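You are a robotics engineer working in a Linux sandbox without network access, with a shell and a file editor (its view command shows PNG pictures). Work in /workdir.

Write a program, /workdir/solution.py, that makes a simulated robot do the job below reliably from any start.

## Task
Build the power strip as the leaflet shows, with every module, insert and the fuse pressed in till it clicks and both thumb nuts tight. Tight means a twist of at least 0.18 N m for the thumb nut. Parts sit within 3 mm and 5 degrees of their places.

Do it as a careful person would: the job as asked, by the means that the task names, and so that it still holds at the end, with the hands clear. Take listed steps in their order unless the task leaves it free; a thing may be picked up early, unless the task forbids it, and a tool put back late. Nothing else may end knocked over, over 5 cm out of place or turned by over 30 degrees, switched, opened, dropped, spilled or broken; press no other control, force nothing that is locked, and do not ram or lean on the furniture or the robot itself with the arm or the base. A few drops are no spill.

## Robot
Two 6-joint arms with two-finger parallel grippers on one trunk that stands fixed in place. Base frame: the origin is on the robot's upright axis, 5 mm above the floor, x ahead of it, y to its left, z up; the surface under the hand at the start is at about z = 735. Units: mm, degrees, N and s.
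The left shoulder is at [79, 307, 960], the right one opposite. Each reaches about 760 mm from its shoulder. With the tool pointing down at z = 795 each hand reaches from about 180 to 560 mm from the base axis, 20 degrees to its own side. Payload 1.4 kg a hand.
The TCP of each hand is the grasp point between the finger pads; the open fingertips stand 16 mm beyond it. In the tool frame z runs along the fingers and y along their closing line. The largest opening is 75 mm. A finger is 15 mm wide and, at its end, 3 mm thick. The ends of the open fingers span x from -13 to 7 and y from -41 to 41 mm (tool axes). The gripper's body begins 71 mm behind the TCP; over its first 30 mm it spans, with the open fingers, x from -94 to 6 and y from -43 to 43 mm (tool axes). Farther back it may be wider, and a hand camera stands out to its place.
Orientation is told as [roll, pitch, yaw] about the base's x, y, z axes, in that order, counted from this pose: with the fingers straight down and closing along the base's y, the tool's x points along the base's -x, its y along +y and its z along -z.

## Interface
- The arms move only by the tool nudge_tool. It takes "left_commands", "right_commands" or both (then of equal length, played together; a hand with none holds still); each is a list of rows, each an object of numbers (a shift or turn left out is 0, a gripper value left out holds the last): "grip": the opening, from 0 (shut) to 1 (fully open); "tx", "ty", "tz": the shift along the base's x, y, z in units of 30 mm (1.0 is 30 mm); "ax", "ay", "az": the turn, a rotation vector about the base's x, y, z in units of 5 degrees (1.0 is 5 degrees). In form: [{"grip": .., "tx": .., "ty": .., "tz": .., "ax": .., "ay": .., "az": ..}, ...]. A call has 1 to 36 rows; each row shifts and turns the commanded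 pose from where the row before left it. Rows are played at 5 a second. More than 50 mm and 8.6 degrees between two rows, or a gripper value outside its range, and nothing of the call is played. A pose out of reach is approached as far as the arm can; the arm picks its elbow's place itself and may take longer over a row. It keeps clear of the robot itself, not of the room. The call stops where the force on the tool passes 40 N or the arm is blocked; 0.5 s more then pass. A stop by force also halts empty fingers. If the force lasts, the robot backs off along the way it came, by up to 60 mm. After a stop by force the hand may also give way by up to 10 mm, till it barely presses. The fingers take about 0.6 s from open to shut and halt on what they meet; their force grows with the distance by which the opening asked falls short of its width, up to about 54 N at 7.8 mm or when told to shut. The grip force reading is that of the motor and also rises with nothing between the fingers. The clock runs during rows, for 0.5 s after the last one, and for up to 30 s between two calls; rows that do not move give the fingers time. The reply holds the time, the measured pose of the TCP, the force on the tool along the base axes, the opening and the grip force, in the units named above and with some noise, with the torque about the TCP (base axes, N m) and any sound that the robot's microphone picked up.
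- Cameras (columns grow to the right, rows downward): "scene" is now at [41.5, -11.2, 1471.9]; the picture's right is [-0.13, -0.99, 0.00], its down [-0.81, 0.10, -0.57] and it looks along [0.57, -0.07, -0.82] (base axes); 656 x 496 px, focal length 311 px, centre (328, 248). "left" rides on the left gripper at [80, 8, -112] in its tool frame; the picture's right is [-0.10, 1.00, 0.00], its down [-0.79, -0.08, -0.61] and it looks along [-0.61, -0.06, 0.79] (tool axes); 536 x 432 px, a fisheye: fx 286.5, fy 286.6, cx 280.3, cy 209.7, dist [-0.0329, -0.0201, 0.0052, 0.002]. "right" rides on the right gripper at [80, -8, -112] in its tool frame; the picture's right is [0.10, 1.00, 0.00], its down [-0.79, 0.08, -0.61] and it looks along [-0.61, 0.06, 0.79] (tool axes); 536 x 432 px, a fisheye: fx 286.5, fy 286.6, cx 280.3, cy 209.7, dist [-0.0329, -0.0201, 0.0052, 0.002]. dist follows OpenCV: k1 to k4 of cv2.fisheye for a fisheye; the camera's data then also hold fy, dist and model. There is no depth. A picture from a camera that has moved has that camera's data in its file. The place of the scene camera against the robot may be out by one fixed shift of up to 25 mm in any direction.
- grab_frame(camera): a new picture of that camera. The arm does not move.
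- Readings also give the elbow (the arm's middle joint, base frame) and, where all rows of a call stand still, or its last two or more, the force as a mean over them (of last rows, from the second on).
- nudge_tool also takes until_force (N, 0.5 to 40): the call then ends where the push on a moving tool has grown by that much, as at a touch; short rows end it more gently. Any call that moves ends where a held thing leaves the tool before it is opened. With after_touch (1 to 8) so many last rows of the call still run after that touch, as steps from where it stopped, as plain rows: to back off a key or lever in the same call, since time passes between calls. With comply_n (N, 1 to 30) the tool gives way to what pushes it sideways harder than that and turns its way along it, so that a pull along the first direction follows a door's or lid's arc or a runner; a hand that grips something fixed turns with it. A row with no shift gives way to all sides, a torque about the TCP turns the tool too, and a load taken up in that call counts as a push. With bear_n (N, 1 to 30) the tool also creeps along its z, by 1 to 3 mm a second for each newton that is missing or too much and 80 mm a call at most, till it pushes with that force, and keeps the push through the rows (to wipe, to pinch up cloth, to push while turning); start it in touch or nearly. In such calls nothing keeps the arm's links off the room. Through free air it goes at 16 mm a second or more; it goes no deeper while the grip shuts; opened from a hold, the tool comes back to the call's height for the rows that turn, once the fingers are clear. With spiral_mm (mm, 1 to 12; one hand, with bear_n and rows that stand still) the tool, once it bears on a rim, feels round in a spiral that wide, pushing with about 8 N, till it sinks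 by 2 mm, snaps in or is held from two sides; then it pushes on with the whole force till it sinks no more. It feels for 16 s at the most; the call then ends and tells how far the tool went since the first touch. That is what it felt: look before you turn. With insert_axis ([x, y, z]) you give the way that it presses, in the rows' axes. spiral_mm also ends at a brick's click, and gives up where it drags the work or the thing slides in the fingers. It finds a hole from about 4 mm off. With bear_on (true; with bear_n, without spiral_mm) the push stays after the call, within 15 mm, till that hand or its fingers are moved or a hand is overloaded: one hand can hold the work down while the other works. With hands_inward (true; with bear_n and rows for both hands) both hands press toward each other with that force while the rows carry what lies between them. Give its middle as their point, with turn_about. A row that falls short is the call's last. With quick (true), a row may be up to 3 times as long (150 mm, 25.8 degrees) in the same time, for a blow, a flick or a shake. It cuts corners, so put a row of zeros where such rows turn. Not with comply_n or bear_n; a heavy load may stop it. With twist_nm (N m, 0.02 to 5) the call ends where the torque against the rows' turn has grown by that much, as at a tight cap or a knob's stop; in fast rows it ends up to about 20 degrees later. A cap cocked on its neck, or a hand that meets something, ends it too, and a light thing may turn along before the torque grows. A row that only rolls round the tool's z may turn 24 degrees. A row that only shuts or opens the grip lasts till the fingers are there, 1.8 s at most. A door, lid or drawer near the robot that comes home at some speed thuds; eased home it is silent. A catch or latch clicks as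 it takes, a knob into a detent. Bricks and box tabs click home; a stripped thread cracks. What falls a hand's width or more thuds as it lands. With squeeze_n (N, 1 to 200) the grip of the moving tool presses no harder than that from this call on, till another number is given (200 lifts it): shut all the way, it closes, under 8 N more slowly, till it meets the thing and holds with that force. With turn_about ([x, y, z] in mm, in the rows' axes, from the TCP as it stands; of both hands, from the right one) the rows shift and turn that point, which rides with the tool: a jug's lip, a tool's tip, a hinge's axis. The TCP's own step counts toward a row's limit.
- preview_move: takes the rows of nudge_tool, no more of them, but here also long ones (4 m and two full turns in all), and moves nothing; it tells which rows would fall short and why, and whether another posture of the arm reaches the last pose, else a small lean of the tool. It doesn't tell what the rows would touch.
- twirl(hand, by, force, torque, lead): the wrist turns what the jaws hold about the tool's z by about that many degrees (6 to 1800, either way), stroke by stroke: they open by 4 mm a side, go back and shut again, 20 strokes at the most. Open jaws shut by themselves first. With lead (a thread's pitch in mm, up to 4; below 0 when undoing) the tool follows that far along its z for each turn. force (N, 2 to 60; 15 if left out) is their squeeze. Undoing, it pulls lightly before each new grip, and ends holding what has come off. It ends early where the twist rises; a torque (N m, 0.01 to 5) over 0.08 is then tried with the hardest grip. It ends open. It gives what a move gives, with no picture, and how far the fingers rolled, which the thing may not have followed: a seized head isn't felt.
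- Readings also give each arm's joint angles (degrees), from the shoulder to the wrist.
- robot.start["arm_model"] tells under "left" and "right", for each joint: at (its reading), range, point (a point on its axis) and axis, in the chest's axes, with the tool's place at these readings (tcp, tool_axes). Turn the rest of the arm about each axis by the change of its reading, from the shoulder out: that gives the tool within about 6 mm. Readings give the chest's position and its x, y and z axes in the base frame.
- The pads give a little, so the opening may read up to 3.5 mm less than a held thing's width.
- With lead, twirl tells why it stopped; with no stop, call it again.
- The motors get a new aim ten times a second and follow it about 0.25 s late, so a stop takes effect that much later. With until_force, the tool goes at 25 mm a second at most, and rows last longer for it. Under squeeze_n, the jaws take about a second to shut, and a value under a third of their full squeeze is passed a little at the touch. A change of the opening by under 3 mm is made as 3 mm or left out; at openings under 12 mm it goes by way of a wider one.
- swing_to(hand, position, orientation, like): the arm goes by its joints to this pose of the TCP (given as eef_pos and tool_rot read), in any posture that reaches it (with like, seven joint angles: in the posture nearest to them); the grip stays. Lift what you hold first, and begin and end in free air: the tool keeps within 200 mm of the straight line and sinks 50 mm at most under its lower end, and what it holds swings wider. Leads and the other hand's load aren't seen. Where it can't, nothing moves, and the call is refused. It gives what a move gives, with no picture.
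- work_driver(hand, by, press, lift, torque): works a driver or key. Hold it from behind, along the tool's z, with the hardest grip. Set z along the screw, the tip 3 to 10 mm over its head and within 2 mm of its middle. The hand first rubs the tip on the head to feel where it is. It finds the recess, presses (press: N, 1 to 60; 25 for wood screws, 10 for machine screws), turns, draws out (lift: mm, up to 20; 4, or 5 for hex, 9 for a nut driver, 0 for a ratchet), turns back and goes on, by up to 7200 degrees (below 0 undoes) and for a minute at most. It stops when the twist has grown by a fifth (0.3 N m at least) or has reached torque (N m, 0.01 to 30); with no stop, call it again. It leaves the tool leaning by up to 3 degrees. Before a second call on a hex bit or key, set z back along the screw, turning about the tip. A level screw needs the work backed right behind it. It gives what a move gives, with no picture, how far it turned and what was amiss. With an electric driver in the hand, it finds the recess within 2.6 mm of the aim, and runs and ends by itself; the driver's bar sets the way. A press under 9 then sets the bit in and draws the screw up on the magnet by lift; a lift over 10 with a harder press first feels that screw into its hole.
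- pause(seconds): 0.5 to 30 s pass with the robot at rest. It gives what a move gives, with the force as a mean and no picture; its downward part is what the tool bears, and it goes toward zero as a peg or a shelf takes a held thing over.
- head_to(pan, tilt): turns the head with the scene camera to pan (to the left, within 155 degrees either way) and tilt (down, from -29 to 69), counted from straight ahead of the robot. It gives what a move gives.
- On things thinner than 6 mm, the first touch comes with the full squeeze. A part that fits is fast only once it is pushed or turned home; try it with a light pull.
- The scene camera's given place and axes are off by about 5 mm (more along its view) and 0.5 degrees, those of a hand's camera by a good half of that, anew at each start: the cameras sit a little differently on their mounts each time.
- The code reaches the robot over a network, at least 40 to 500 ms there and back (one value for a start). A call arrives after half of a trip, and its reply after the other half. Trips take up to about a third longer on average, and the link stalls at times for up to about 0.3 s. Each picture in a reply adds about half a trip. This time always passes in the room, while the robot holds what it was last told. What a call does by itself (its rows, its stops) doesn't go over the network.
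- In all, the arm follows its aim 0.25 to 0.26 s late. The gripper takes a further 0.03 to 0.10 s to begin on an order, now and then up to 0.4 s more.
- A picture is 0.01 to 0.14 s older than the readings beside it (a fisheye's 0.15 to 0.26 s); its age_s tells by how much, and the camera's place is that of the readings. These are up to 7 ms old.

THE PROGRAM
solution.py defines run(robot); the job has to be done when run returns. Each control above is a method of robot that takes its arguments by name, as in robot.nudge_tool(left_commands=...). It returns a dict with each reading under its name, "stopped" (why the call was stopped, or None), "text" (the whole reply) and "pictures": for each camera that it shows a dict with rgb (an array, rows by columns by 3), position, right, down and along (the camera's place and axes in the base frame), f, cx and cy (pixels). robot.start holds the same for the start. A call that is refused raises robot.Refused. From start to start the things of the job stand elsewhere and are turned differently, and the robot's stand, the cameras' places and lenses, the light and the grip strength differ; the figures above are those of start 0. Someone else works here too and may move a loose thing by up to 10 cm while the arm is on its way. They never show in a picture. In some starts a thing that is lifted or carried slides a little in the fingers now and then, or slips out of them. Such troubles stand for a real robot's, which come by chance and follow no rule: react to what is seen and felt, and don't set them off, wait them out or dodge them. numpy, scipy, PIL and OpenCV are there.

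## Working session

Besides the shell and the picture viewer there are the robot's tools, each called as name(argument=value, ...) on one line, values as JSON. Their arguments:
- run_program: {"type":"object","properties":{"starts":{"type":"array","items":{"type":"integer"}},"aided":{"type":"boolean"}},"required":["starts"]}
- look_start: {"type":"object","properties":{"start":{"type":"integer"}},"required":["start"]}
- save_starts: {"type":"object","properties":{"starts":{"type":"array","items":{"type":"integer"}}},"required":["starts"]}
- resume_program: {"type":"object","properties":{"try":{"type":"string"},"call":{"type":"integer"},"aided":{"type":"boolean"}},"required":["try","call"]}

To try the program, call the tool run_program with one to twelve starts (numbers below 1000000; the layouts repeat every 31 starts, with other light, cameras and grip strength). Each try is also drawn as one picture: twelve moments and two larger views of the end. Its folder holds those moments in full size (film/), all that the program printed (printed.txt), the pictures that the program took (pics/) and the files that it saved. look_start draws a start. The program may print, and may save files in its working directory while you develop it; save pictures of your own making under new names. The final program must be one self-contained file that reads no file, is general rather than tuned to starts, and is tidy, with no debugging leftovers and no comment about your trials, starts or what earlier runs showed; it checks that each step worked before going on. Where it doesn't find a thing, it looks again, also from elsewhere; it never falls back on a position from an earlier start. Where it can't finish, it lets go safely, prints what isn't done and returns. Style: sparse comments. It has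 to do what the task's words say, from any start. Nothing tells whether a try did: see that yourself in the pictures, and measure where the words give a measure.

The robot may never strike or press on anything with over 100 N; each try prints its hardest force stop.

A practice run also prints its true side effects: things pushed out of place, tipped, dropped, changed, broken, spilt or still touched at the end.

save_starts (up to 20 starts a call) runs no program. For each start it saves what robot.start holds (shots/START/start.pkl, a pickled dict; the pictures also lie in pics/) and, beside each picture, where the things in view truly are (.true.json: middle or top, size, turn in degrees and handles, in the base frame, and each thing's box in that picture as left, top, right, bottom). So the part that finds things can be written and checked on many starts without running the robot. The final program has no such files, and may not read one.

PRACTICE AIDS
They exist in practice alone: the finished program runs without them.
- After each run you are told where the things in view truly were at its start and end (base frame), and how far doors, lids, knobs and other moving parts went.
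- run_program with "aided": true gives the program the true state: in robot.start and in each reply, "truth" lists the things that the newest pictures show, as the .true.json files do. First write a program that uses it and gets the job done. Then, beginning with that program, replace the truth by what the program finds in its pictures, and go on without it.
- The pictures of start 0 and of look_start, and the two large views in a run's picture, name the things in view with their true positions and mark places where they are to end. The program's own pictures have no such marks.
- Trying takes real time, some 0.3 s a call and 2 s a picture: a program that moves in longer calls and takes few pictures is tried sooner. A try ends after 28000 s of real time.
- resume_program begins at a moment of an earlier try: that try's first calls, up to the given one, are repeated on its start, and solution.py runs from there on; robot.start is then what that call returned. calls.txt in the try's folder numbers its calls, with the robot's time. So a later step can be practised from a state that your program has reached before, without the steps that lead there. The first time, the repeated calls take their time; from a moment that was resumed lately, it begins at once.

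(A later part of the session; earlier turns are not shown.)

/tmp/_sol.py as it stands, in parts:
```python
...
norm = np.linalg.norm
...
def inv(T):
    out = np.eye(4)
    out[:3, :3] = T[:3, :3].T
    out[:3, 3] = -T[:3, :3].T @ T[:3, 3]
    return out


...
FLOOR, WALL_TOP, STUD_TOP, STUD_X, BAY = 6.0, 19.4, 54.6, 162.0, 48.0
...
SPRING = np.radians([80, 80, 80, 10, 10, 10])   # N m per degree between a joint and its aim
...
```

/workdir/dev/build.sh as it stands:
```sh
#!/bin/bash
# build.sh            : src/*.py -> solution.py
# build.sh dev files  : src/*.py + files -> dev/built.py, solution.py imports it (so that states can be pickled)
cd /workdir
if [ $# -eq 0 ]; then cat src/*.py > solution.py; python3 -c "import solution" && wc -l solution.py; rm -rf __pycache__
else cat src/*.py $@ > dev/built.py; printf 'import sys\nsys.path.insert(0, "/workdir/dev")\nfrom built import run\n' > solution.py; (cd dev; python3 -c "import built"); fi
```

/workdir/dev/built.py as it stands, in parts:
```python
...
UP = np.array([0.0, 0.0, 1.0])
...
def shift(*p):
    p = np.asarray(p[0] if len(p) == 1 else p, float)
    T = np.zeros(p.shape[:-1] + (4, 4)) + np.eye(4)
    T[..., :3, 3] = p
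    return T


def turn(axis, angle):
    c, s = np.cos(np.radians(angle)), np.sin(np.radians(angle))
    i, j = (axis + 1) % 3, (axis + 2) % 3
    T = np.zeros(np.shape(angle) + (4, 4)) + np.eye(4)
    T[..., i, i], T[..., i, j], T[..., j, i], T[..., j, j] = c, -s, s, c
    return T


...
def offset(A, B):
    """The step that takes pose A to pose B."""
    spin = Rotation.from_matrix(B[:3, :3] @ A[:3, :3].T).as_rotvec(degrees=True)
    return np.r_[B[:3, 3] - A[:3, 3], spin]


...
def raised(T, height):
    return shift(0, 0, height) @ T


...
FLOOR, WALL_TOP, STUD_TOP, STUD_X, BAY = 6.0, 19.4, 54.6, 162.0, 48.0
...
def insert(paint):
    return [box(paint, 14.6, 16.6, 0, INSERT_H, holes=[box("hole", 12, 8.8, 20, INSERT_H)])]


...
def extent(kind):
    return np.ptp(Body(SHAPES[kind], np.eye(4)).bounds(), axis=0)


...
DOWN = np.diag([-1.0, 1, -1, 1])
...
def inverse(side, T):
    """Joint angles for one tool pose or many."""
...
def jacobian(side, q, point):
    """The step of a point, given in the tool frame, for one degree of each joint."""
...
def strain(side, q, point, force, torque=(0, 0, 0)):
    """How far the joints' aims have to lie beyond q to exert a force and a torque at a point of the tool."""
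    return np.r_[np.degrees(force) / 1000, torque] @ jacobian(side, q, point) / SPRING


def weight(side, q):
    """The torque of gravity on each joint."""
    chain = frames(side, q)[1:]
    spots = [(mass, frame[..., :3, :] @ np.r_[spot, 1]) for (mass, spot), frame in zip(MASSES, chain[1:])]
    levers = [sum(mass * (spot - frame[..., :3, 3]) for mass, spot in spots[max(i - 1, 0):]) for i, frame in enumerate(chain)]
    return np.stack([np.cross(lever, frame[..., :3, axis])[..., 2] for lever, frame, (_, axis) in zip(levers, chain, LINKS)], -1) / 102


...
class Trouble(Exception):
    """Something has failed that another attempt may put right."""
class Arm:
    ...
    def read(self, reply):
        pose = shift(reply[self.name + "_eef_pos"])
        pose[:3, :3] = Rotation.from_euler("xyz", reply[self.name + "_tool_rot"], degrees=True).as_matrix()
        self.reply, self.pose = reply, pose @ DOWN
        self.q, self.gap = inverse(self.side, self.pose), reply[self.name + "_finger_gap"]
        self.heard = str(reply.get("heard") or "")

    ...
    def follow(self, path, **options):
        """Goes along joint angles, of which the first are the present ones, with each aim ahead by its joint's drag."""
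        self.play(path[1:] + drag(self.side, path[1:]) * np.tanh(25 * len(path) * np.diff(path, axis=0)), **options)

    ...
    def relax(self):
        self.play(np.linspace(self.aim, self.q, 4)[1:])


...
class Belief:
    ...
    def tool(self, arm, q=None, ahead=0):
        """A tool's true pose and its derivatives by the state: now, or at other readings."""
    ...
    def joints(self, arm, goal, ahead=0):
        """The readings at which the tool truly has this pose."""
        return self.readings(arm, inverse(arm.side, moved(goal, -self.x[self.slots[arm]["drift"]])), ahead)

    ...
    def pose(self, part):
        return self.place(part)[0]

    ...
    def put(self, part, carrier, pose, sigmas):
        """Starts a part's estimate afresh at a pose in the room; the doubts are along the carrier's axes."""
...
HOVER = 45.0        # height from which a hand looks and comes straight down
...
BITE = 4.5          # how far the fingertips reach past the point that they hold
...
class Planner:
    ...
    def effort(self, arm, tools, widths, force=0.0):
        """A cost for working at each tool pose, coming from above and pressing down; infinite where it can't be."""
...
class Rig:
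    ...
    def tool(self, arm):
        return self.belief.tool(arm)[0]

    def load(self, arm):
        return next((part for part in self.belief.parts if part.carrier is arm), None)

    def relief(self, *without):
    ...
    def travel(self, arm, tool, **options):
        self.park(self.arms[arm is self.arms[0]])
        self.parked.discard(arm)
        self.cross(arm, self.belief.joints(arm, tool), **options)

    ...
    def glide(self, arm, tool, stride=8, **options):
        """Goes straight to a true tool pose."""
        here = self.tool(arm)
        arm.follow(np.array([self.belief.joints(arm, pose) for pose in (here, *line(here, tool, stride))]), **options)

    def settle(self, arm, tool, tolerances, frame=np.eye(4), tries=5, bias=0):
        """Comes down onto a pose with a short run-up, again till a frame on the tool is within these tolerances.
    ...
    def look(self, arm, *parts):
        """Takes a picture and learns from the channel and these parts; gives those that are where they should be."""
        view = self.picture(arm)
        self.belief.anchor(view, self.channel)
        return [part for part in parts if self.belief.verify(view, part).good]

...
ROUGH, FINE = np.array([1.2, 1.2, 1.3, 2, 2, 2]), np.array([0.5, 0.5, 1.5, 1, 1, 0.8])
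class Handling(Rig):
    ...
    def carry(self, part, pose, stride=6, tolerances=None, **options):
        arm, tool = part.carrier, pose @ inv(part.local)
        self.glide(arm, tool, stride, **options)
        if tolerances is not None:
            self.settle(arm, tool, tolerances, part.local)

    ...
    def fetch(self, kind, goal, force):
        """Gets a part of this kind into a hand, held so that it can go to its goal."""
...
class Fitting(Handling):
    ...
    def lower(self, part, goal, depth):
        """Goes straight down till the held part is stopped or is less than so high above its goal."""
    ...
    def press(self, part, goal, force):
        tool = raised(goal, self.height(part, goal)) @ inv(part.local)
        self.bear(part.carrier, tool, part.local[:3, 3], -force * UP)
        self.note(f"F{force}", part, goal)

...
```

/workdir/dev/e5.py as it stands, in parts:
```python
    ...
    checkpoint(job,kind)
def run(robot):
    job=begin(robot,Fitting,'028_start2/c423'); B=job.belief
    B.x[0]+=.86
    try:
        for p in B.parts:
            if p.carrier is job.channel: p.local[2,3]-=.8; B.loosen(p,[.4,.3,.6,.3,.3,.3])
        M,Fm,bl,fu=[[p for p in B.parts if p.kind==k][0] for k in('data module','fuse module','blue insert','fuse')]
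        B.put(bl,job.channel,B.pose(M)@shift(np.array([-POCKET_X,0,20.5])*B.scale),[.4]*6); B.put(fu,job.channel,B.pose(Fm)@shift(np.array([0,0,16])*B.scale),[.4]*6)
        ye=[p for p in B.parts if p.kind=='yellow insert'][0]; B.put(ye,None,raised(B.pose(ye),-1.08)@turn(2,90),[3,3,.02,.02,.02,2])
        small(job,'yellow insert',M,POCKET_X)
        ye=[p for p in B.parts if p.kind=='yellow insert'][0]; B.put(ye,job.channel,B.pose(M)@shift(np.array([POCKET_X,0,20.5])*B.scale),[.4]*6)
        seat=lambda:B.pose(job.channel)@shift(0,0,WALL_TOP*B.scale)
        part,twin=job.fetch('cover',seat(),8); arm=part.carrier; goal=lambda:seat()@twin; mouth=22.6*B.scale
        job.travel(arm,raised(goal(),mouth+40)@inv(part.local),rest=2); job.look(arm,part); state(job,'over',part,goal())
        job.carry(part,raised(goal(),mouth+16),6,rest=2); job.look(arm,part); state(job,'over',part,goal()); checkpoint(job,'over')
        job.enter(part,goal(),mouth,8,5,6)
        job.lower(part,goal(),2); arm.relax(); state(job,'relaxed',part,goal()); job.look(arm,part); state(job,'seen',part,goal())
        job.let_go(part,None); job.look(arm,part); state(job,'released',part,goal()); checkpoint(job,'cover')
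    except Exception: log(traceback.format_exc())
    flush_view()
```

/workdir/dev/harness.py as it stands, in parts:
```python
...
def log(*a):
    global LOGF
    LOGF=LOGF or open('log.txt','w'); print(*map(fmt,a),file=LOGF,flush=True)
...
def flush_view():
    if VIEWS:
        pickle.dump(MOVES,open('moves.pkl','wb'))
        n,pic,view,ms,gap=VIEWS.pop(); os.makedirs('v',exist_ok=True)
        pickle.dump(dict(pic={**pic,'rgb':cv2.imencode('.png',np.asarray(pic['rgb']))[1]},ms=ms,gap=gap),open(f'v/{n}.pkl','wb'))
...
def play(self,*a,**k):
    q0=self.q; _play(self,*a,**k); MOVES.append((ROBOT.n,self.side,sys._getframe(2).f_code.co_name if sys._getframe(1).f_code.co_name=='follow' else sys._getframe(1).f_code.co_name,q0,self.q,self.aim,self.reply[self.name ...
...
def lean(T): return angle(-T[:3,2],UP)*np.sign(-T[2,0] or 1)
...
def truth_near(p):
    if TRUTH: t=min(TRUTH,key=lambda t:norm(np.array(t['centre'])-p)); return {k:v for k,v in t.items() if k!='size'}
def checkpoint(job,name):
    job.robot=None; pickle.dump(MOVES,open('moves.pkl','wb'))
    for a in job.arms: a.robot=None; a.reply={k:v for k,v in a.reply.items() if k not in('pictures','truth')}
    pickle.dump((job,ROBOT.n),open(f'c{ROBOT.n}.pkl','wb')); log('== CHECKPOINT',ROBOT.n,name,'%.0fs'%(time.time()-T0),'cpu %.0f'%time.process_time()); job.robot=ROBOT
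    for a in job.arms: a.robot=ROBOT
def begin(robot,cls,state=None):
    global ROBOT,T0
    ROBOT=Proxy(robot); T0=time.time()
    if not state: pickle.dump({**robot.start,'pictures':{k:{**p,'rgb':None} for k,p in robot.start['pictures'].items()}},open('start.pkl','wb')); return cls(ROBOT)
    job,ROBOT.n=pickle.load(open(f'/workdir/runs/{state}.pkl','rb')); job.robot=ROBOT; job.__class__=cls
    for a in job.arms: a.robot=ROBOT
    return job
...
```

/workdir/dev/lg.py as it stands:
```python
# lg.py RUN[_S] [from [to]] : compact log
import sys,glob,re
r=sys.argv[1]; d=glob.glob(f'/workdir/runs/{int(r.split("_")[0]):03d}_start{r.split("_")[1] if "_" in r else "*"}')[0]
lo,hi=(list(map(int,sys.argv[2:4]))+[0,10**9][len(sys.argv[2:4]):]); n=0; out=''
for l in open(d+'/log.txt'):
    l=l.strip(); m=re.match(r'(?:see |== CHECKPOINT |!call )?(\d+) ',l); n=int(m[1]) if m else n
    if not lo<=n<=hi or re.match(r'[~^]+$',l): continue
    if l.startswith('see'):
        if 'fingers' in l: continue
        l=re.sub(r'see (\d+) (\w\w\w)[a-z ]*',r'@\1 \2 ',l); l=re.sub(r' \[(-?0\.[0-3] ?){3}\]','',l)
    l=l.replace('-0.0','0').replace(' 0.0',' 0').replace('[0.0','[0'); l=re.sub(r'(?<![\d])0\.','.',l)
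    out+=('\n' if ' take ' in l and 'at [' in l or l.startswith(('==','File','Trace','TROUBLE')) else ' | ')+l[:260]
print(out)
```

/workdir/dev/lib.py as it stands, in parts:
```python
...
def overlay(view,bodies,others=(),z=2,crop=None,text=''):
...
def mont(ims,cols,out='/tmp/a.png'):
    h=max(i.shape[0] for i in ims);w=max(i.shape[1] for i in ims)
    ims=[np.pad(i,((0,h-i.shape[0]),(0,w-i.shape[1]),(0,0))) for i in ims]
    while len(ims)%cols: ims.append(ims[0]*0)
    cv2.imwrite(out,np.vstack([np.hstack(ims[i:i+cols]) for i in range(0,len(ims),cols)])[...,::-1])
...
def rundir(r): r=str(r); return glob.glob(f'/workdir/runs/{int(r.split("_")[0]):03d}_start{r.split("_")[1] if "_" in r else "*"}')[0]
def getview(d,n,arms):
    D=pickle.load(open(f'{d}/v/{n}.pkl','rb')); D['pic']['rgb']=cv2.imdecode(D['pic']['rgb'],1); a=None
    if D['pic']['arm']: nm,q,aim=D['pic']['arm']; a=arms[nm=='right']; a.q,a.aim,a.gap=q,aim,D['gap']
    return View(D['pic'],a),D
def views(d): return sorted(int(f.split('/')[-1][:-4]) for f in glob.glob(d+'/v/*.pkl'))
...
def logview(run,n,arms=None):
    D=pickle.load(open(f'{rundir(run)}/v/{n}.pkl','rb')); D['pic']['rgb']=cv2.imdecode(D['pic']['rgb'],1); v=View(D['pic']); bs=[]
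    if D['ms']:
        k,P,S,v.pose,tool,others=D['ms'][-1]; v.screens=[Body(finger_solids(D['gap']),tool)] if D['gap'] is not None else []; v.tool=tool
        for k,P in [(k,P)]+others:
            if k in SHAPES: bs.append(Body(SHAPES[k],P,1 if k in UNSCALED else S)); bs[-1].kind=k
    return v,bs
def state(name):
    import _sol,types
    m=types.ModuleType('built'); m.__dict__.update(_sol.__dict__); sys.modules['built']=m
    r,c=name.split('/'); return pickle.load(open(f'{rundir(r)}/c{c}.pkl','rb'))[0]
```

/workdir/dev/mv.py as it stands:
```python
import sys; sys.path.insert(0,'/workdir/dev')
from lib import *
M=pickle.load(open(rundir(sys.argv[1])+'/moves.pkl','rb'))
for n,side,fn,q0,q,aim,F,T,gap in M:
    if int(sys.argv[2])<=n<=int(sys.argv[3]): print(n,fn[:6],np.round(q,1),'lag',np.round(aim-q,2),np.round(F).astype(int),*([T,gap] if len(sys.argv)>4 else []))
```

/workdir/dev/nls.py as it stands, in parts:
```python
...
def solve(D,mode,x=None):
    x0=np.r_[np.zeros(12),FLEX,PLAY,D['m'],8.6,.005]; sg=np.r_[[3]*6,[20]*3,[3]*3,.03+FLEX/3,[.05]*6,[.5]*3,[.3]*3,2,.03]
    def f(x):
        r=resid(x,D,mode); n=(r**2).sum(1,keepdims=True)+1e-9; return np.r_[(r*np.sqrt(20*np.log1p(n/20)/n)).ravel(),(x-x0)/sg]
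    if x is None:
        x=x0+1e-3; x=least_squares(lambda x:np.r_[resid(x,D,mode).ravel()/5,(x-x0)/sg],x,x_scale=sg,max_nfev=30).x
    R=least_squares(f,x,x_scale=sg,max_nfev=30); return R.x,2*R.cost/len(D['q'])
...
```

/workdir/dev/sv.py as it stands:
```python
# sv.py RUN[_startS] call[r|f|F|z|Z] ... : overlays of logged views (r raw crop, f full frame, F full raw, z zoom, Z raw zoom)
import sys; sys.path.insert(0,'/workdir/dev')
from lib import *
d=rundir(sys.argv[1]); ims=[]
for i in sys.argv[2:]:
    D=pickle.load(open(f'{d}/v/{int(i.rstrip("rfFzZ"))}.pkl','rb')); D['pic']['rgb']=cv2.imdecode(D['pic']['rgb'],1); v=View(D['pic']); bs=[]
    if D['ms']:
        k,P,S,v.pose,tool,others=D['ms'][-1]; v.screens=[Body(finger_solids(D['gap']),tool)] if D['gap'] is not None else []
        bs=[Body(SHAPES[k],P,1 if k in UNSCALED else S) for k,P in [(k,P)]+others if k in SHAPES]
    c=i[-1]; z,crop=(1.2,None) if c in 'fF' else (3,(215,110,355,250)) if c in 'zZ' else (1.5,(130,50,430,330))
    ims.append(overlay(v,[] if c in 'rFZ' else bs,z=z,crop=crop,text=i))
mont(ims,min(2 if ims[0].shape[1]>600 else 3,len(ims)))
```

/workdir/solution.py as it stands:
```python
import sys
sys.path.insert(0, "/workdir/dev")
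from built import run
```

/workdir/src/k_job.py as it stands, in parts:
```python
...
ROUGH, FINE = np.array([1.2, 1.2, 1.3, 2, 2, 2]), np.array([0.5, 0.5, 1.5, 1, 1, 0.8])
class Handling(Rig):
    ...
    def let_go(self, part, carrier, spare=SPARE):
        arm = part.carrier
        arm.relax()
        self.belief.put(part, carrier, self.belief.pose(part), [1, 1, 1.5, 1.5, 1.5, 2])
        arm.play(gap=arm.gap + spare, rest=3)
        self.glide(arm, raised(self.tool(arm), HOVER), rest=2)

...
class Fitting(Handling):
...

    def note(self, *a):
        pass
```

```bash
cd /workdir && python3 dev/lg.py 30
```

```text
423 take yellow insert left at [616.3 242.9 740.1] w 17.9 lean 54.0 -> -36.0 [250.0 30.0 732.3] stage 15.7 | @426 yel .85 77 [1.0 0 1.4] | 429 settle (1) [.9 1.1 -.3 .2 -.1 .4] | @432 yel .89 48 [0 .4 0] | 432 take (9) gap 17.3 inhand [-.7 -.1 -.8 -.1 .1 -.1] | @434 cha .56 603 BAD | @434 cha .83 911 [.7 -2.6 -.9] | @434 yel .95 52 | 435 settle (0) [1.0 -.9 -2.4 -.2 -.2 0] | @440 cha .20 208 BAD | @440 cha .82 866 [-1.2 1.6 .7] | @440 yel .98 58 [.3 -.7 -.1]
440 take yellow insert right at [250.4 29.9 732.3] w 17.9 lean 0 -> -.1 [430.5 -206.9 766.3] final 5.6 | @443 cha .83 602 [-.6 -.5 -.4] | @443 yel .92 70 [-.7 -1.2 -.7] | 446 settle (1) [-.6 -.7 -1.2 -.2 .4 .2] | @449 cha .81 623 | @449 yel .84 61 | 449 take (9) gap 17.3 inhand [-.9 .1 -1.1 .1 -.5 0] | @451 cha .95 706 [.6 -.5 -.4] | @451 dat .97 136 | @451 yel .64 46 | @453 cha .85 698 [-.4 0 -.1] | @453 dat .99 128 | @453 yel .57 42 BAD | @453 yel .60 43 BAD | @453 yel .65 48 BAD
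== CHECKPOINT 453 over 62s cpu 9 | 457 settle (4) [-.2 -.4 .2 .2 0 .1] | 458 sink [0 .3 12.2] | 459 sink [0 0 4.7] | 460 relaxed [-1.2 -.4 4.5 0 -.1 0] | @464 cha .92 683 | @464 dat 1.00 156 | @464 yel .98 51 [0 -2.2 2.4] | 464 released [.1 .1 1.1 0 0 .4] | [431.0 -206.0 779.0] 89.0 0 [763.0 794.0]
== CHECKPOINT 464 stands 82s cpu 10 | @466 cha .90 1475 [-.1 -1.1 -.8] | @466 yel .88 62 | 468 settle (1) [0 -.5 -.9 .2 .3 .1] | lean -.3 | 469 sink [-.7 1.0 2.2] | 470 F4 [-.5 1.4 1.8] | 471 F8 [-2.0 1.1 1.1] | !call 472 nudge_tool {'heard': 'snap'} | 472 F12 [-2.2 .6 -.2] snap | 473 relaxed [-2.4 2.5 1.6 .8 0 .1] | @478 cha .87 1400 [-.2 .5 .2] | @478 dat .97 163 [-.4 .1 0] | @478 yel .93 63 [.5 .9 .1] | 478 released [-.2 1.9 2.4 1.5 .4 .7] | [431.0 -206.0 777.0] 89.0 0 [762.0 793.0]
== CHECKPOINT 478 yellow insert 107s cpu 11
478 take cover right at [334.0 -71.0 732.2] w 56.1 lean 0 -> 0 [435.5 -65.5 753.2] final 6.3 | @480 cha .85 733 | @480 cov .56 180 BAD | @480 cov .83 266 [-1.0 .6 -1.0] | 484 settle (2) [.4 0 .9 .2 .2 .1] | @487 cha .85 733 [.3 -.4 .1] | @487 cov .55 146 BAD | @487 cov .87 234 [0 -1.3 1.8] | 487 take (9) gap 55.4 inhand [.7 0 3.1 .1 -1.6 -.1] | @489 cha .90 823 [1.0 -.7 -.4] | @489 cov .89 291 | 489 over [-2.2 -2.0 58.7 -.7 -.5 .5] | @491 cha .83 729 [-.5 .7 .3] | @491 cov .80 279 | 491 over [1.2 -5.3 32.2 -.9 -.8 .4]
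== CHECKPOINT 491 over 137s cpu 20 | 495 settle (4) [-.5 -.3 .1 .2 .2 .2] | 496 sink [-.3 .3 19.4] | 497 sink [-.2 -.1 11.5] | 498 sink [0 .6 3.2] | 499 sink [-.5 .3 2.3] | 500 relaxed [-.6 -.5 2.4 -.1 .1 .1] | @501 cha .76 572 | @501 cov .98 153 | 501 seen [-.8 -.3 2.6] | @505 cha .80 684 | @505 cov 1.00 225 [-.5 -1.5 2.3] | 505 released [-1.5 -.1 .5 -.1 .5 .2]
== CHECKPOINT 505 cover 180s cpu 25
```

```bash
cd /workdir && export OMP_NUM_THREADS=1 && python3 dev/sv.py 30 487f 491f 505f 453z; python3 dev/mv.py 30 433 440
```

```text
433 cross [-68.3  61.3  67.8  83.9 -23.5  30. ] lag [-0.09  0.76  0.23 -0.05  0.66  0.32] [ 1 -1  1]
435 glide [-68.5  66.6  67.4  79.1 -23.   30.2] lag [-0.15  0.68 -0.29 -0.16  0.5   0.4 ] [-1  3  1]
436 glide [-68.5  66.9  67.5  78.6 -23.   30.2] lag [-0.04  1.12 -0.02 -0.27  0.54  0.15] [0 0 1]
437 relax [-68.6  66.9  67.8  78.5 -23.4  30.2] lag [ 0.02  0.03 -0.26  0.09  0.37 -0.01] [ 1 -2  1]
438 let_go [-68.5  66.9  67.8  78.5 -23.3  30.2] lag [-0.05  0.02 -0.26  0.07  0.32 -0.05] [ 1 -1 -1]
439 glide [-68.4  61.4  68.   84.3 -23.7  30.2] lag [ 0.23 -1.27 -0.44  0.28 -0.04  0.45] [0 0 0]
```

View /tmp/a.png

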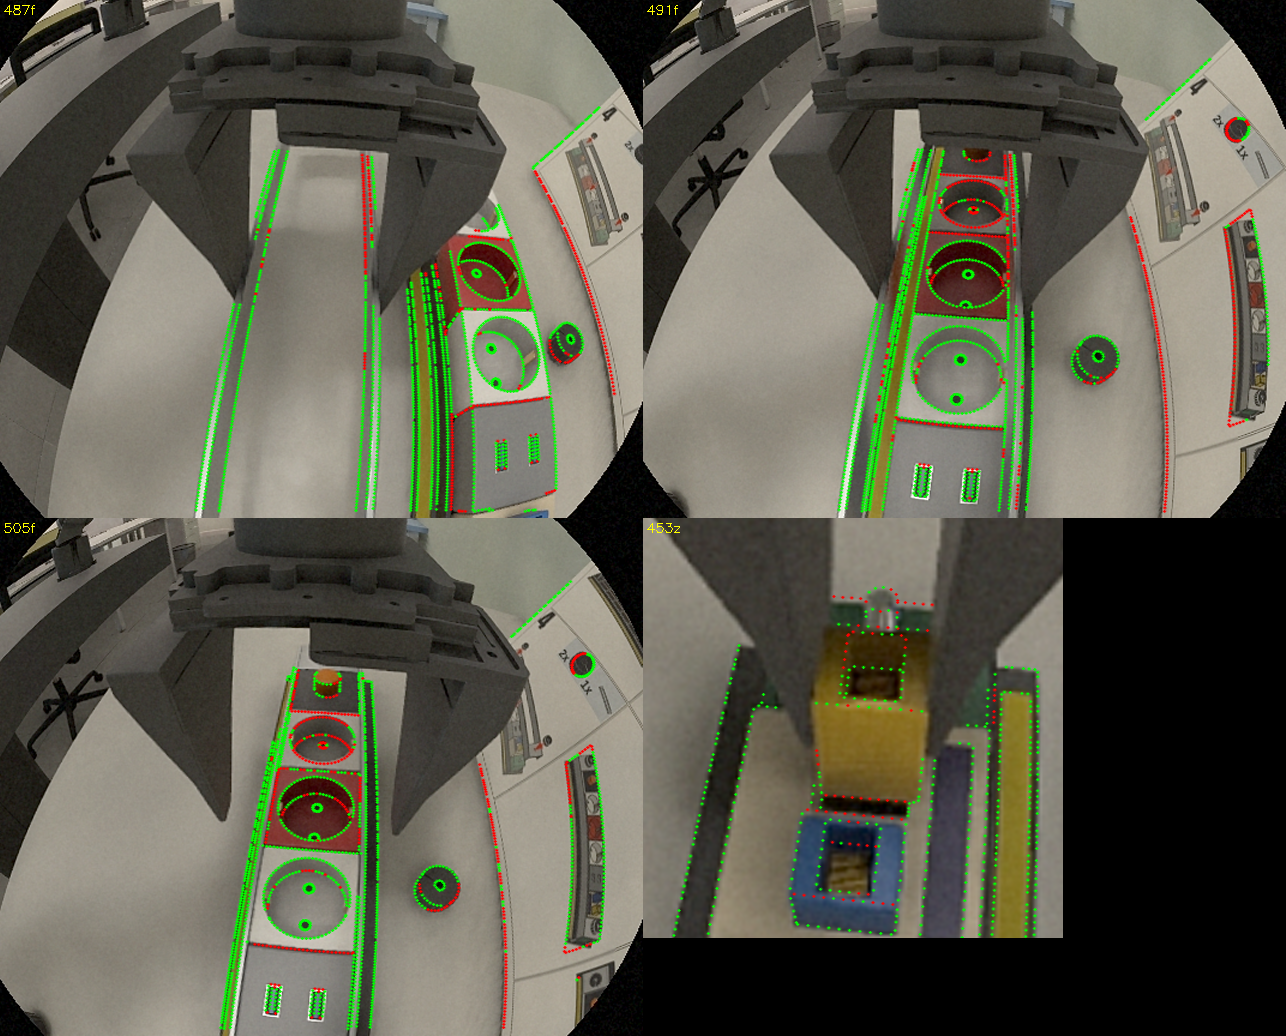

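```bash
cd /workdir && export OMP_NUM_THREADS=1
cat > /tmp/f.py <<'E'
import sys; sys.path.insert(0,'/workdir/dev')
from lib import *
job=state('30/505'); B=job.belief
for n in views(rundir(30)):
    v,D=getview(rundir(30),n,job.arms); a=v.arm
    print(n,inverse(a.side,v.given@inv(B.mounts[a]))-a.q,D['pic'].get('age_s'),(weight(a.side,a.q)-SPRING*(a.aim-a.q)))
E
python3 /tmp/f.py
```

```text
426 [-0.01 -0.05 -0.07  0.17 -0.01 -0.07] 0.238 [-0.03  9.57  3.66  1.08  0.22  0.04]
432 [-0.01 -0.04  0.04  0.    0.01  0.  ] 0.23 [-0.04 12.24  4.74  0.95  0.12 -0.04]
434 [-0.01 -0.04  0.01  0.01 -0.09 -0.01] 0.227 [ 0.12  9.67  3.29 -0.73  0.04 -0.06]
440 [ 0.03 -0.02 -0.06  0.07 -0.03 -0.03] 0.219 [-0.32 12.5   4.21 -0.8   0.16 -0.08]
443 [ 0.04 -0.11  0.16 -0.16  0.06  0.04] 0.2 [-0.46  8.89  3.62  0.27  0.03 -0.02]
449 [ 0.06 -0.07  0.12 -0.11  0.1   0.03] 0.22 [ 0.18 11.04  4.88  0.11  0.04 -0.01]
451 [ 0.07  0.07 -0.09  0.1   0.03  0.07] 0.228 [-0.02  6.38  4.06  0.14 -0.04 -0.17]
453 [-0.03  0.05 -0.02  0.05 -0.04 -0.1 ] 0.224 [-0.1   7.23  3.55  0.21 -0.04 -0.16]
464 [ 0.03  0.01 -0.07  0.14 -0.03 -0.01] 0.21 [ 0.09  9.02  4.95  0.08  0.03 -0.05]
466 [ 0.05 -0.07  0.07  0.03  0.09  0.04] 0.206 [-0.4   8.61  4.69  0.12 -0.04  0.05]
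478 [ 0.05 -0.08  0.17 -0.13  0.06 -0.01] 0.204 [ 0.02 10.98  4.18  0.15  0.02 -0.02]
480 [ 0.01 -0.2   0.23 -0.18  0.07 -0.04] 0.207 [-0.27  7.28  3.8   0.15  0.05  0.03]
487 [-0.03 -0.09  0.09 -0.08  0.04 -0.11] 0.228 [ 0.08 10.62  4.85  0.05 -0.01 -0.01]
489 [ 0.02 -0.12  0.12 -0.19  0.02  0.  ] 0.204 [ 0.6  10.44  5.31  0.01 -0.09  0.04]
491 [ 0.03 -0.11  0.27 -0.29  0.06 -0.04] 0.229 [ 0.57 10.57  4.27  0.11 -0.09 -0.07]
501 [ 0.01 -0.14  0.22 -0.22 -0.    0.01] 0.208 [-0.02 10.69  4.39  0.14 -0.02 -0.  ]
505 [-0.   -0.09  0.2  -0.21 -0.   -0.06] 0.221 [ 0.13 12.07  5.32  0.06  0.01  0.04]
```

```bash
cd /workdir && export OMP_NUM_THREADS=1 && python3 - <<'E'
s=open('dev/e5.py').read()
i=s.index('def run(')
s=s[:i].replace('rest=2','rest=4')+'''def run(robot):
    job=begin(robot,Fitting,'030_start2/c505'); B=job.belief
    try:
        cover=[p for p in B.parts if p.kind=='cover'][0]; B.put(cover,job.channel,B.pose(job.channel)@shift(0,0,20.3*B.scale),[.5,.5,1,.3,.2,.15])
        seat=lambda:B.pose(job.channel)@shift(np.array([STUD_X,0,41])*B.scale)
        part,twin=job.fetch('nut',raised(seat(),6),8); arm=part.carrier; goal=lambda:seat()@twin; mouth=14*B.scale
        job.travel(arm,raised(goal(),mouth+30)@inv(part.local),rest=2); job.look(arm,cover,part); job.look(arm,cover,part); state(job,'over',part,goal())
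        job.carry(part,raised(goal(),mouth+8),6,rest=4); job.look(arm,cover,part); state(job,'over',part,goal()); checkpoint(job,'over')
        job.settle(arm,raised(goal(),mouth+3)@inv(part.local),FINE,part.local,4)
        job.lower(part,goal(),0); job.press(part,goal(),4); arm.relax(); state(job,'relaxed',part,goal()); job.look(arm,cover,part); log(arm.q); checkpoint(job,'on')
    except Exception: log(traceback.format_exc())
    flush_view()
'''
open('dev/e5.py','w').write(s)
E
sed -i 's/rest=2/rest=4/g' src/*.py; dev/build.sh dev/harness.py dev/e5.py
```

```text
(no output)
```

resume_program(try="030_start2", call=505, aided=true)

```text
start 2: the program ran to its end; ended at 971 s after 20 calls; force stops 0; side effects: strip nut1 is still touched; picture: runs/031_start2/film.png
truly, at the start (base frame, mm): module channel middle [435.0, -65.0, 763.0], turned -92.0 degrees; end block middle [237.0, -70.0, 750.0], turned -121.0 degrees; end block middle [520.0, -215.0, 750.0], turned 8.0 degrees; strip cover middle [334.0, -71.0, 745.0], turned -92.0 degrees; fuse module middle [379.0, -460.0, 753.0], turned 89.0 degrees; mains module middle [416.0, 206.0, 753.0], turned 113.0 degrees; mains module middle [381.0, -365.0, 753.0], turned -127.0 degrees; mains module middle [574.0, -387.0, 753.0], turned -44.0 degrees; charger module middle [498.0, 366.0, 753.0], turned 141.0 degrees; data module middle [389.0, 335.0, 753.0], turned -58.0 degrees; data insert middle [520.0, 107.0, 741.0], turned -79.0 degrees; data insert middle [601.0, 238.0, 741.0], turned 22.0 degrees; fuse carrier middle [239.0, -279.0, 742.0], turned 123.0 degrees; thumb nut middle [513.0, -74.0, 741.0], turned 145.0 degrees; thumb nut middle [250.0, -221.0, 741.0], turned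 -104.0 degrees; fuse block middle [287.0, -398.0, 744.0], turned -93.0 degrees
truly, at the end (base frame, mm): module channel middle [435.0, -65.0, 763.0], turned -92.0 degrees; end block middle [441.0, 110.0, 756.0], turned 88.0 degrees; strip cover middle [435.0, -64.0, 767.0], turned -92.0 degrees; fuse module middle [440.0, 64.0, 759.0], turned -92.0 degrees; mains module middle [438.0, 13.0, 760.0], turned 88.0 degrees; mains module middle [436.0, -39.0, 759.0], turned -92.0 degrees; mains module middle [434.0, -91.0, 759.0], turned 88.0 degrees; charger module middle [433.0, -143.0, 760.0], turned 88.0 degrees; data module middle [431.0, -195.0, 759.0], turned -92.0 degrees; data insert middle [431.0, -183.0, 777.0], turned -92.0 degrees; data insert middle [431.0, -206.0, 777.0], turned 89.0 degrees; fuse carrier middle [439.0, 64.0, 775.0], turned 160.0 degrees; thumb nut middle [513.0, -74.0, 741.0], turned 145.0 degrees; thumb nut middle [430.0, -240.0, 793.0], turned 150.0 degrees; fuse block middle [287.0, -398.0, 744.0], turned -93.0 degrees; power strip leaflet middle [659.0, -77.0, 866.0], turned -93.0 degrees
```

```bash
cd /workdir && python3 dev/lg.py 31; ls runs/031_start2/v
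```

```text
505 take nut right at [250.0 -221.0 732.3] w 26.1 lean 0 -> 0 [429.5 -240.3 782.6] final 5.2 | @507 cha .82 139 | @507 nut .69 46 [-.2 -1.3 -1.0] | 509 settle (0) [-1.1 .4 .1 -.5 .6 .3] | @512 cha .60 146 BAD | @512 cha .91 210 [1.9 .8 .2] | @512 nut .90 49 | 512 take (7) gap 25.8 inhand [-.6 0 -.4 0 -1.0 0] | @514 cha .91 723 | @514 cov .93 139 | @514 nut .83 45 | @515 cha .93 800 | @515 cov .89 144 | @515 nut .93 50 | 515 over [2.1 -1.3 44.8 .1 -.4 .7] | @517 cha .94 979 [.4 .2 .1] | @517 cov .95 168 | @517 nut .86 45 | 517 over [1.5 1.4 22.1 .3 -.2 .3]
== CHECKPOINT 517 over 25s cpu 4 | 521 settle (4) [.5 -.7 1.0 0 -.2 .1] | 522 sink [-.4 .3 14.6] | 523 F4 [1.9 -.7 7.0] | 524 relaxed [.3 1.2 7.4 .1 -.5 -.1] | @525 cha .93 1078 [-.4 .3 0] | @525 cov .96 205 | @525 nut .81 42 | [2.0 32.0 104.3 39.6 -3.0 65.8]
== CHECKPOINT 525 on 46s cpu 5
507.pkl
512.pkl
514.pkl
515.pkl
517.pkl
525.pkl
```

```bash
cd /workdir && export OMP_NUM_THREADS=1 && python3 - <<'E'
import sys; sys.path.insert(0,'dev')
from lib import *
ims=[]
for n,cr in((515,(215,30,355,240)),(525,(215,80,355,290))):
    v,bs=logview(31,n); ims+=[overlay(v,bs,z=2.8,crop=cr),overlay(v,[],z=2.8,crop=cr)]
mont(ims,4)
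E
python3 dev/mv.py 31 521 525 1
```

```text
521 settle [  2.2  30.4 103.7  41.   -2.7  65.8] lag [ 0.42  0.69  0.55 -0.46  0.57  0.89] [0 0 1] [0.0, 0.0, -0.01] 25.8
522 sink [  2.2  30.9 104.2  40.1  -2.8  65.8] lag [ 0.43  1.12  0.73 -1.1   0.67  0.89] [0 1 2] [0.02, 0.03, 0.0] 25.8
523 bear [  2.2  32.1 104.3  39.5  -2.6  65.8] lag [-0.11  0.78  0.85 -0.05  1.45  0.08] [-1  0  4] [0.04, -0.01, 0.05] 25.5
524 relax [  2.   32.  104.3  39.6  -3.   65.8] lag [ 0.16  0.09  0.04 -0.07  0.36  0.03] [-2  0  0] [0.03, 0.07, -0.05] 25.5
```

View /tmp/a.png

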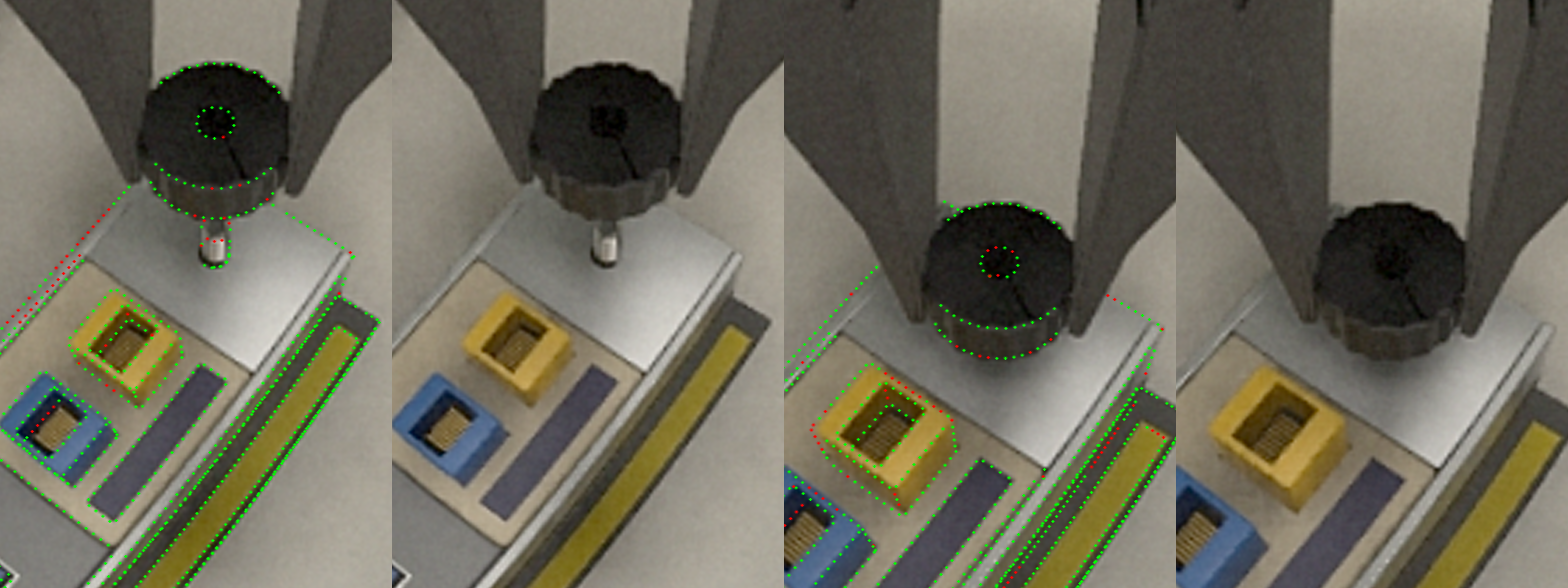

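```bash
cd /workdir && export OMP_NUM_THREADS=1 && python3 - <<'E'
s=open('src/k_job.py').read()
s=s.replace('''    def note(self''','''    def stroke(self, nut, goal):
        """The arm and the tool poses of the best clockwise stroke that a hand can give a nut."""
        planner, width = Planner(self.belief, self.arms, self.relief(nut)), extent("nut")[0] * self.belief.scale
        best = 0, None, None
        for arm, tilt in itertools.product(self.arms, range(-56, 37, 8)):
            tools = raised(goal, 11) @ turn(2, np.arange(540, 0, -5)) @ turn(1, tilt) @ DOWN @ shift(0, 0, BITE - 16)
            worth = 1 / (3 + planner.effort(arm, tools, width - 6))
            runs, count = ndimage.label(worth > 0.55 * worth.max())
            for run in range(1, count + 1):
                best = max(best, (worth[runs == run].sum(), arm, tools[runs == run]), key=lambda way: way[0])
        if best[1] is None or len(best[2]) < 5:
            raise Trouble("no hand can turn the nut")
        return best[1:]

    def twist(self, arm):
        """The clockwise torque that the arm's springs exert about the vertical through the fingertips."""
        return -np.linalg.solve(jacobian(arm.side, arm.q, 12 * UP).T, SPRING * (arm.aim - arm.q))[5]

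    def note(self''')
open('src/k_job.py','w').write(s)
s=open('dev/e5.py').read()
i=s.index('def run(')
s=s[:i]+'''def run(robot):
    job=begin(robot,Fitting,'031_start2/c525'); B=job.belief
    try:
        arm=job.arms[1]; nut=job.load(arm); goal=B.pose(job.channel)@shift(np.array([STUD_X,0,41])*B.scale)
        job.let_go(nut,None)
        arm,tools=job.stroke(nut,goal); log(arm,len(tools)*5,lean(tools[0]))
        job.travel(arm,raised(tools[0],HOVER),gap=38,rest=4); job.look(arm,nut); job.glide(arm,tools[0]); job.settle(arm,tools[0],ROUGH)
        path=np.array([B.joints(arm,t) for t in tools]); push=strain(arm.side,path,12*UP,-3*UP)
        for i in range(20):
            arm.play(gap=0,rest=6,squeeze_n=12); g=arm.gap
            arm.follow(path+push*(i<2)); tw=job.twist(arm); log(ROBOT.n,'twist',tw*100,np.array(arm.reply['right_ft_torque'])*100,g,arm.reply['right_grip_force'],offset(tools[-1],job.tool(arm)))
            arm.relax(); arm.play(gap=38,rest=3); arm.follow(path[::-1],rest=3); job.look(arm); t=truth_near(goal[:3,3]+15*UP); log(t['centre'][2],t['yaw'],t['tilt'],offset(tools[0],job.tool(arm))[:3])
            checkpoint(job,'stroke')
            if tw>.25: break
    except Exception: log(traceback.format_exc())
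    flush_view()
'''
open('dev/e5.py','w').write(s)
E
dev/build.sh dev/harness.py dev/e5.py
```

```text
(no output)
```

resume_program(try="031_start2", call=525, aided=true)

```text
start 2: the program ran to its end; ended at 1040 s after 24 calls; force stops 0; side effects: none; picture: runs/032_start2/film.png
truly, at the start (base frame, mm): module channel middle [435.0, -65.0, 763.0], turned -92.0 degrees; end block middle [237.0, -70.0, 750.0], turned -121.0 degrees; end block middle [520.0, -215.0, 750.0], turned 8.0 degrees; strip cover middle [334.0, -71.0, 745.0], turned -92.0 degrees; fuse module middle [379.0, -460.0, 753.0], turned 89.0 degrees; mains module middle [416.0, 206.0, 753.0], turned 113.0 degrees; mains module middle [381.0, -365.0, 753.0], turned -127.0 degrees; mains module middle [574.0, -387.0, 753.0], turned -44.0 degrees; charger module middle [498.0, 366.0, 753.0], turned 141.0 degrees; data module middle [389.0, 335.0, 753.0], turned -58.0 degrees; data insert middle [520.0, 107.0, 741.0], turned -79.0 degrees; data insert middle [601.0, 238.0, 741.0], turned 22.0 degrees; fuse carrier middle [239.0, -279.0, 742.0], turned 123.0 degrees; thumb nut middle [513.0, -74.0, 741.0], turned 145.0 degrees; thumb nut middle [250.0, -221.0, 741.0], turned -104.0 degrees; fuse block middle [287.0, -398.0, 744.0], turned -93.0 degrees
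truly, at the end (base frame, mm): module channel middle [435.0, -65.0, 763.0], turned -92.0 degrees; end block middle [430.0, -239.0, 756.0], turned 88.0 degrees; end block middle [441.0, 110.0, 756.0], turned 88.0 degrees; strip cover middle [435.0, -64.0, 767.0], turned -92.0 degrees; fuse module middle [440.0, 64.0, 759.0], turned -92.0 degrees; mains module middle [438.0, 13.0, 760.0], turned 88.0 degrees; mains module middle [436.0, -39.0, 759.0], turned -92.0 degrees; mains module middle [434.0, -91.0, 759.0], turned 88.0 degrees; charger module middle [433.0, -143.0, 760.0], turned 88.0 degrees; data module middle [431.0, -194.0, 759.0], turned -92.0 degrees; data insert middle [431.0, -183.0, 777.0], turned -92.0 degrees; data insert middle [431.0, -206.0, 777.0], turned 89.0 degrees; fuse carrier middle [439.0, 64.0, 775.0], turned 160.0 degrees; thumb nut middle [513.0, -74.0, 741.0], turned 145.0 degrees; thumb nut middle [430.0, -240.0, 791.0], turned 103.0 degrees; fuse block middle [287.0, -398.0, 744.0], turned -93.0 degrees
```

```bash
cd /workdir && python3 dev/lg.py 32
```

```text
 | right 210 16.0 | @530 cha .84 587 | @530 nut .73 53 [-.1 -1.5 -.3] | 533 settle (2) [0 0 0 -.1 .3 0] | 536 twist 21.5 [2.0 -10.0 7.0] 26.2 13.4 [-.3 -1.8 -2.7 .6 .6 -.2] | @541 cha .82 481 | 792.0 -51.0 0 [0 -.2 -1.3]
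== CHECKPOINT 541 stroke 81s cpu 2 | 544 twist 35.7 [1.0 10.0 6.0] 26.9 15.0 [0 -.8 -2.6 1.0 .3 0] | @549 cha .81 495 | 791.0 103.0 0 [-.2 .8 -1.2]
== CHECKPOINT 549 stroke 141s cpu 3
```

```bash
cd /workdir && export OMP_NUM_THREADS=1 && python3 dev/mv.py 32 526 549 1; tail -10 runs/032_start2/calls.txt; python3 - <<'E'
import sys; sys.path.insert(0,'/workdir/dev')
from lib import *
job=state('32/549'); print(job.arms[1].reply['text'][:1500])
# aim drift estimated from the force readings, averaged per run
for r in (24,25,26,28,30,31,32):
    M=pickle.load(open(rundir(r)+'/moves.pkl','rb'))
    for sd in(1,-1):
        E=[jacobian(side,q,np.zeros(3))@(aim-q+strain(side,q,np.zeros(3),np.array(F),np.array(T))) for n,side,fn,q0,q,aim,F,T,gap in M if side==sd and norm(F)<5]
        if len(E)>5: print(r,sd,len(E),np.mean(E,0),np.std(E,0))
E
```

```text
526 relax [  2.   32.  104.3  39.6  -3.   65.7] lag [-0.02  0.04 -0.06  0.02  0.01  0.08] [-1  0 -1] [-0.01, 0.08, 0.0] 25.5
527 let_go [  2.   31.9 104.3  39.5  -2.9  65.8] lag [-0.02  0.07 -0.06  0.12 -0.05 -0.02] [-2  0 -1] [0.01, 0.01, -0.01] 41.5
528 glide [ 1.9 27.7 99.5 48.8 -2.9 65.4] lag [-0.16 -1.1  -0.2  -0.01 -0.05 -0.04] [ 0  0 -2] [-0.01, 0.01, -0.01] 41.5
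529 cross [   7.8   25.1  103.2   52.   -16.5 -108.7] lag [ 0.03  0.92  0.33 -0.18 -0.36 -0.36] [-1  0  1] [-0.01, 0.03, 0.04] 37.7
531 glide [   8.1   29.9  108.1   42.2  -16.7 -109. ] lag [ 0.04  0.97 -0.18  0.39 -0.62 -0.51] [1 0 1] [0.0, 0.02, -0.03] 37.7
532 settle [   8.    29.7  108.4   42.   -16.7 -109. ] lag [ 0.12  1.11 -0.43  0.57 -0.59  0.41] [-1  1  1] [-0.04, 0.04, 0.03] 37.7
533 settle [   8.    30.3  107.1   43.4  -16.9 -109. ] lag [ 0.11  0.82  0.11  0.01 -0.6   0.37] [0 0 1] [-0.03, 0.05, 0.02] 37.7
534 run [   8.    30.4  107.3   43.1  -17.1 -109. ] lag [ 0.13  0.74 -0.12  0.25 -0.41  0.4 ] [-1 -1  1] [-0.03, 0.1, 0.01] 26.2
536 run [  9.5  29.5 109.   38.8  13.6  98.8] lag [0.17 0.9  0.22 0.62 0.19 0.7 ] [-3 -1  1] [0.02, -0.1, 0.07] 25.8
537 relax [  9.4  29.5 108.8  38.9  13.5  98.7] lag [ 0.11  0.05  0.16 -0.06  0.09  0.13] [-3  0  1] [-0.02, -0.06, 0.0] 25.8
538 run [  9.5  29.5 108.8  38.9  13.4  98.7] lag [ 0.08  0.06  0.13 -0.04  0.19  0.09] [0 0 0] [-0.02, -0.01, -0.01] 37.7
540 run [   8.1   30.2  107.6   42.8  -16.4 -109.2] lag [ 0.02  0.65 -0.63  0.55 -0.05 -0.32] [-2 -1  0] [0.0, -0.02, -0.01] 37.7
542 run [   8.1   30.3  107.3   42.9  -16.3 -109.3] lag [ 0.06  0.52 -0.4   0.44 -0.14 -0.17] [ 0 -1  1] [-0.01, 0.04, -0.03] 26.9
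544 run [  9.6  29.3 109.4  38.3  13.3  98.5] lag [ 0.16  1.17 -0.2   1.16  0.44  0.95] [0 0 2] [0.01, 0.1, 0.06] 26.9
545 relax [  9.5  29.4 108.9  38.6  13.2  98.6] lag [ 0.07 -0.15  0.48 -0.33  0.1  -0.04] [1 0 3] [-0.04, -0.04, -0.05] 26.9
546 run [  9.5  29.4 109.3  38.2  13.2  98.2] lag [ 0.04 -0.11  0.12  0.09  0.12  0.35] [1 0 1] [-0.03, 0.0, 0.0] 37.7
548 run [   8.1   30.   107.9   42.4  -16.5 -109.3] lag [-0.    0.87 -0.96  0.87  0.15 -0.22] [-1  0  0] [0.03, -0.02, 0.02] 37.7
540 1013.9 s nudge_tool
541 1014.0 s grab_frame
542 1017.5 s nudge_tool
543 1025.3 s nudge_tool
544 1027.0 s nudge_tool
545 1028.2 s nudge_tool
546 1029.6 s nudge_tool
547 1037.4 s nudge_tool
548 1039.6 s nudge_tool
549 1039.7 s grab_frame
t: 1039.6
left_eef_pos: [249.9, 481.3, 979.9]
left_tool_rot: [0.4, 0.0, 40.5]
left_force: [2.0, 0.6, 1.3]
left_mean force: [0.97, 1.01, 0.45]
left_ft_torque: [0.04, 0.06, -0.02]
left_finger_gap: 33.3
left_grip_force: 0.0
left_joint angles: [-43.0, 7.4, 0.0, 96.7, 75.8, 90.4, -2.5]
left_elbow: [100.2, 337.0, 1222.1]
right_eef_pos: [429.1, -239.6, 801.8]
right_tool_rot: [-5.3, -15.7, 118.1]
right_force: [-1.3, 0.4, 0.1]
right_mean force: [-2.51, -0.35, 0.46]
right_ft_torque: [0.03, -0.02, 0.02]
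right_finger_gap: 37.7
right_grip_force: 0.2
right_joint angles: [8.1, 30.0, 0.0, 107.9, 42.4, 73.5, -109.2]
right_elbow: [210.0, -277.9, 1189.0]
right joints allow a turn about the tool's z of: [240.0, 0.0]
chest position: [0.1, 0.1, 960.0]
chest axes: [[1.0, 0.0, 0.0], [0.0, 1.0, 0.0], [0.0, 0.0, 1.0]]
head pan, tilt: [0.1, 55.0]
24 1 34 [-2.03  1.37 -1.78  0.48  0.45  0.15] [11.15  8.34  6.88  2.09  2.8   0.54]
24 -1 69 [-1.73 -1.74 -2.5  -0.64  0.27 -0.22] [8.75 5.08 6.8  1.38 2.16 0.46]
25 1 52 [-2.21 -0.69 -3.95 -0.14  0.78 -0.38] [12.44 10.89 10.55  2.74  3.08  0.42]
25 -1 49 [-1.55 -1.49 -3.84 -0.53  0.39 -0.27] [8.37 4.94 6.28 1.27 1.97 0.44]
26 1 36 [ 1.51  0.57  0.93  0.07 -0.4   0.17] [4.54 5.45 5.04 1.49 1.29 0.43]
26 -1 14 [-1.21 -4.4  -1.1  -1.07 -0.02 -0.16] [5.72 5.16 3.44 1.3  1.35 0.37]
28 1 13 [-3.48  2.26  0.47  0.77  1.02 -0.16] [6.66 7.15 5.46 2.22 1.83 0.62]
28 -1 30 [-5.15 -2.62 -2.46 -0.69  0.99 -0.23] [8.18 4.42 4.23 1.15 1.99 0.3 ]
30 1 13 [-0.27  1.79 -1.19  0.45  0.06 -0.04] [4.7  6.22 4.93 1.57 1.29 0.61]
30 -1 50 [-2.98 -2.68 -2.69 -0.72  0.61 -0.34] [6.15 4.69 3.91 1.06 1.57 0.39]
31 -1 14 [-3.26  1.95 -2.38  0.45  0.63 -0.34] [7.7  2.19 2.32 0.67 1.82 0.4 ]
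32 -1 17 [-6.79 -0.1  -2.55 -0.14  1.7   0.03] [10.22  2.51  4.18  0.62  2.36  0.42]
```

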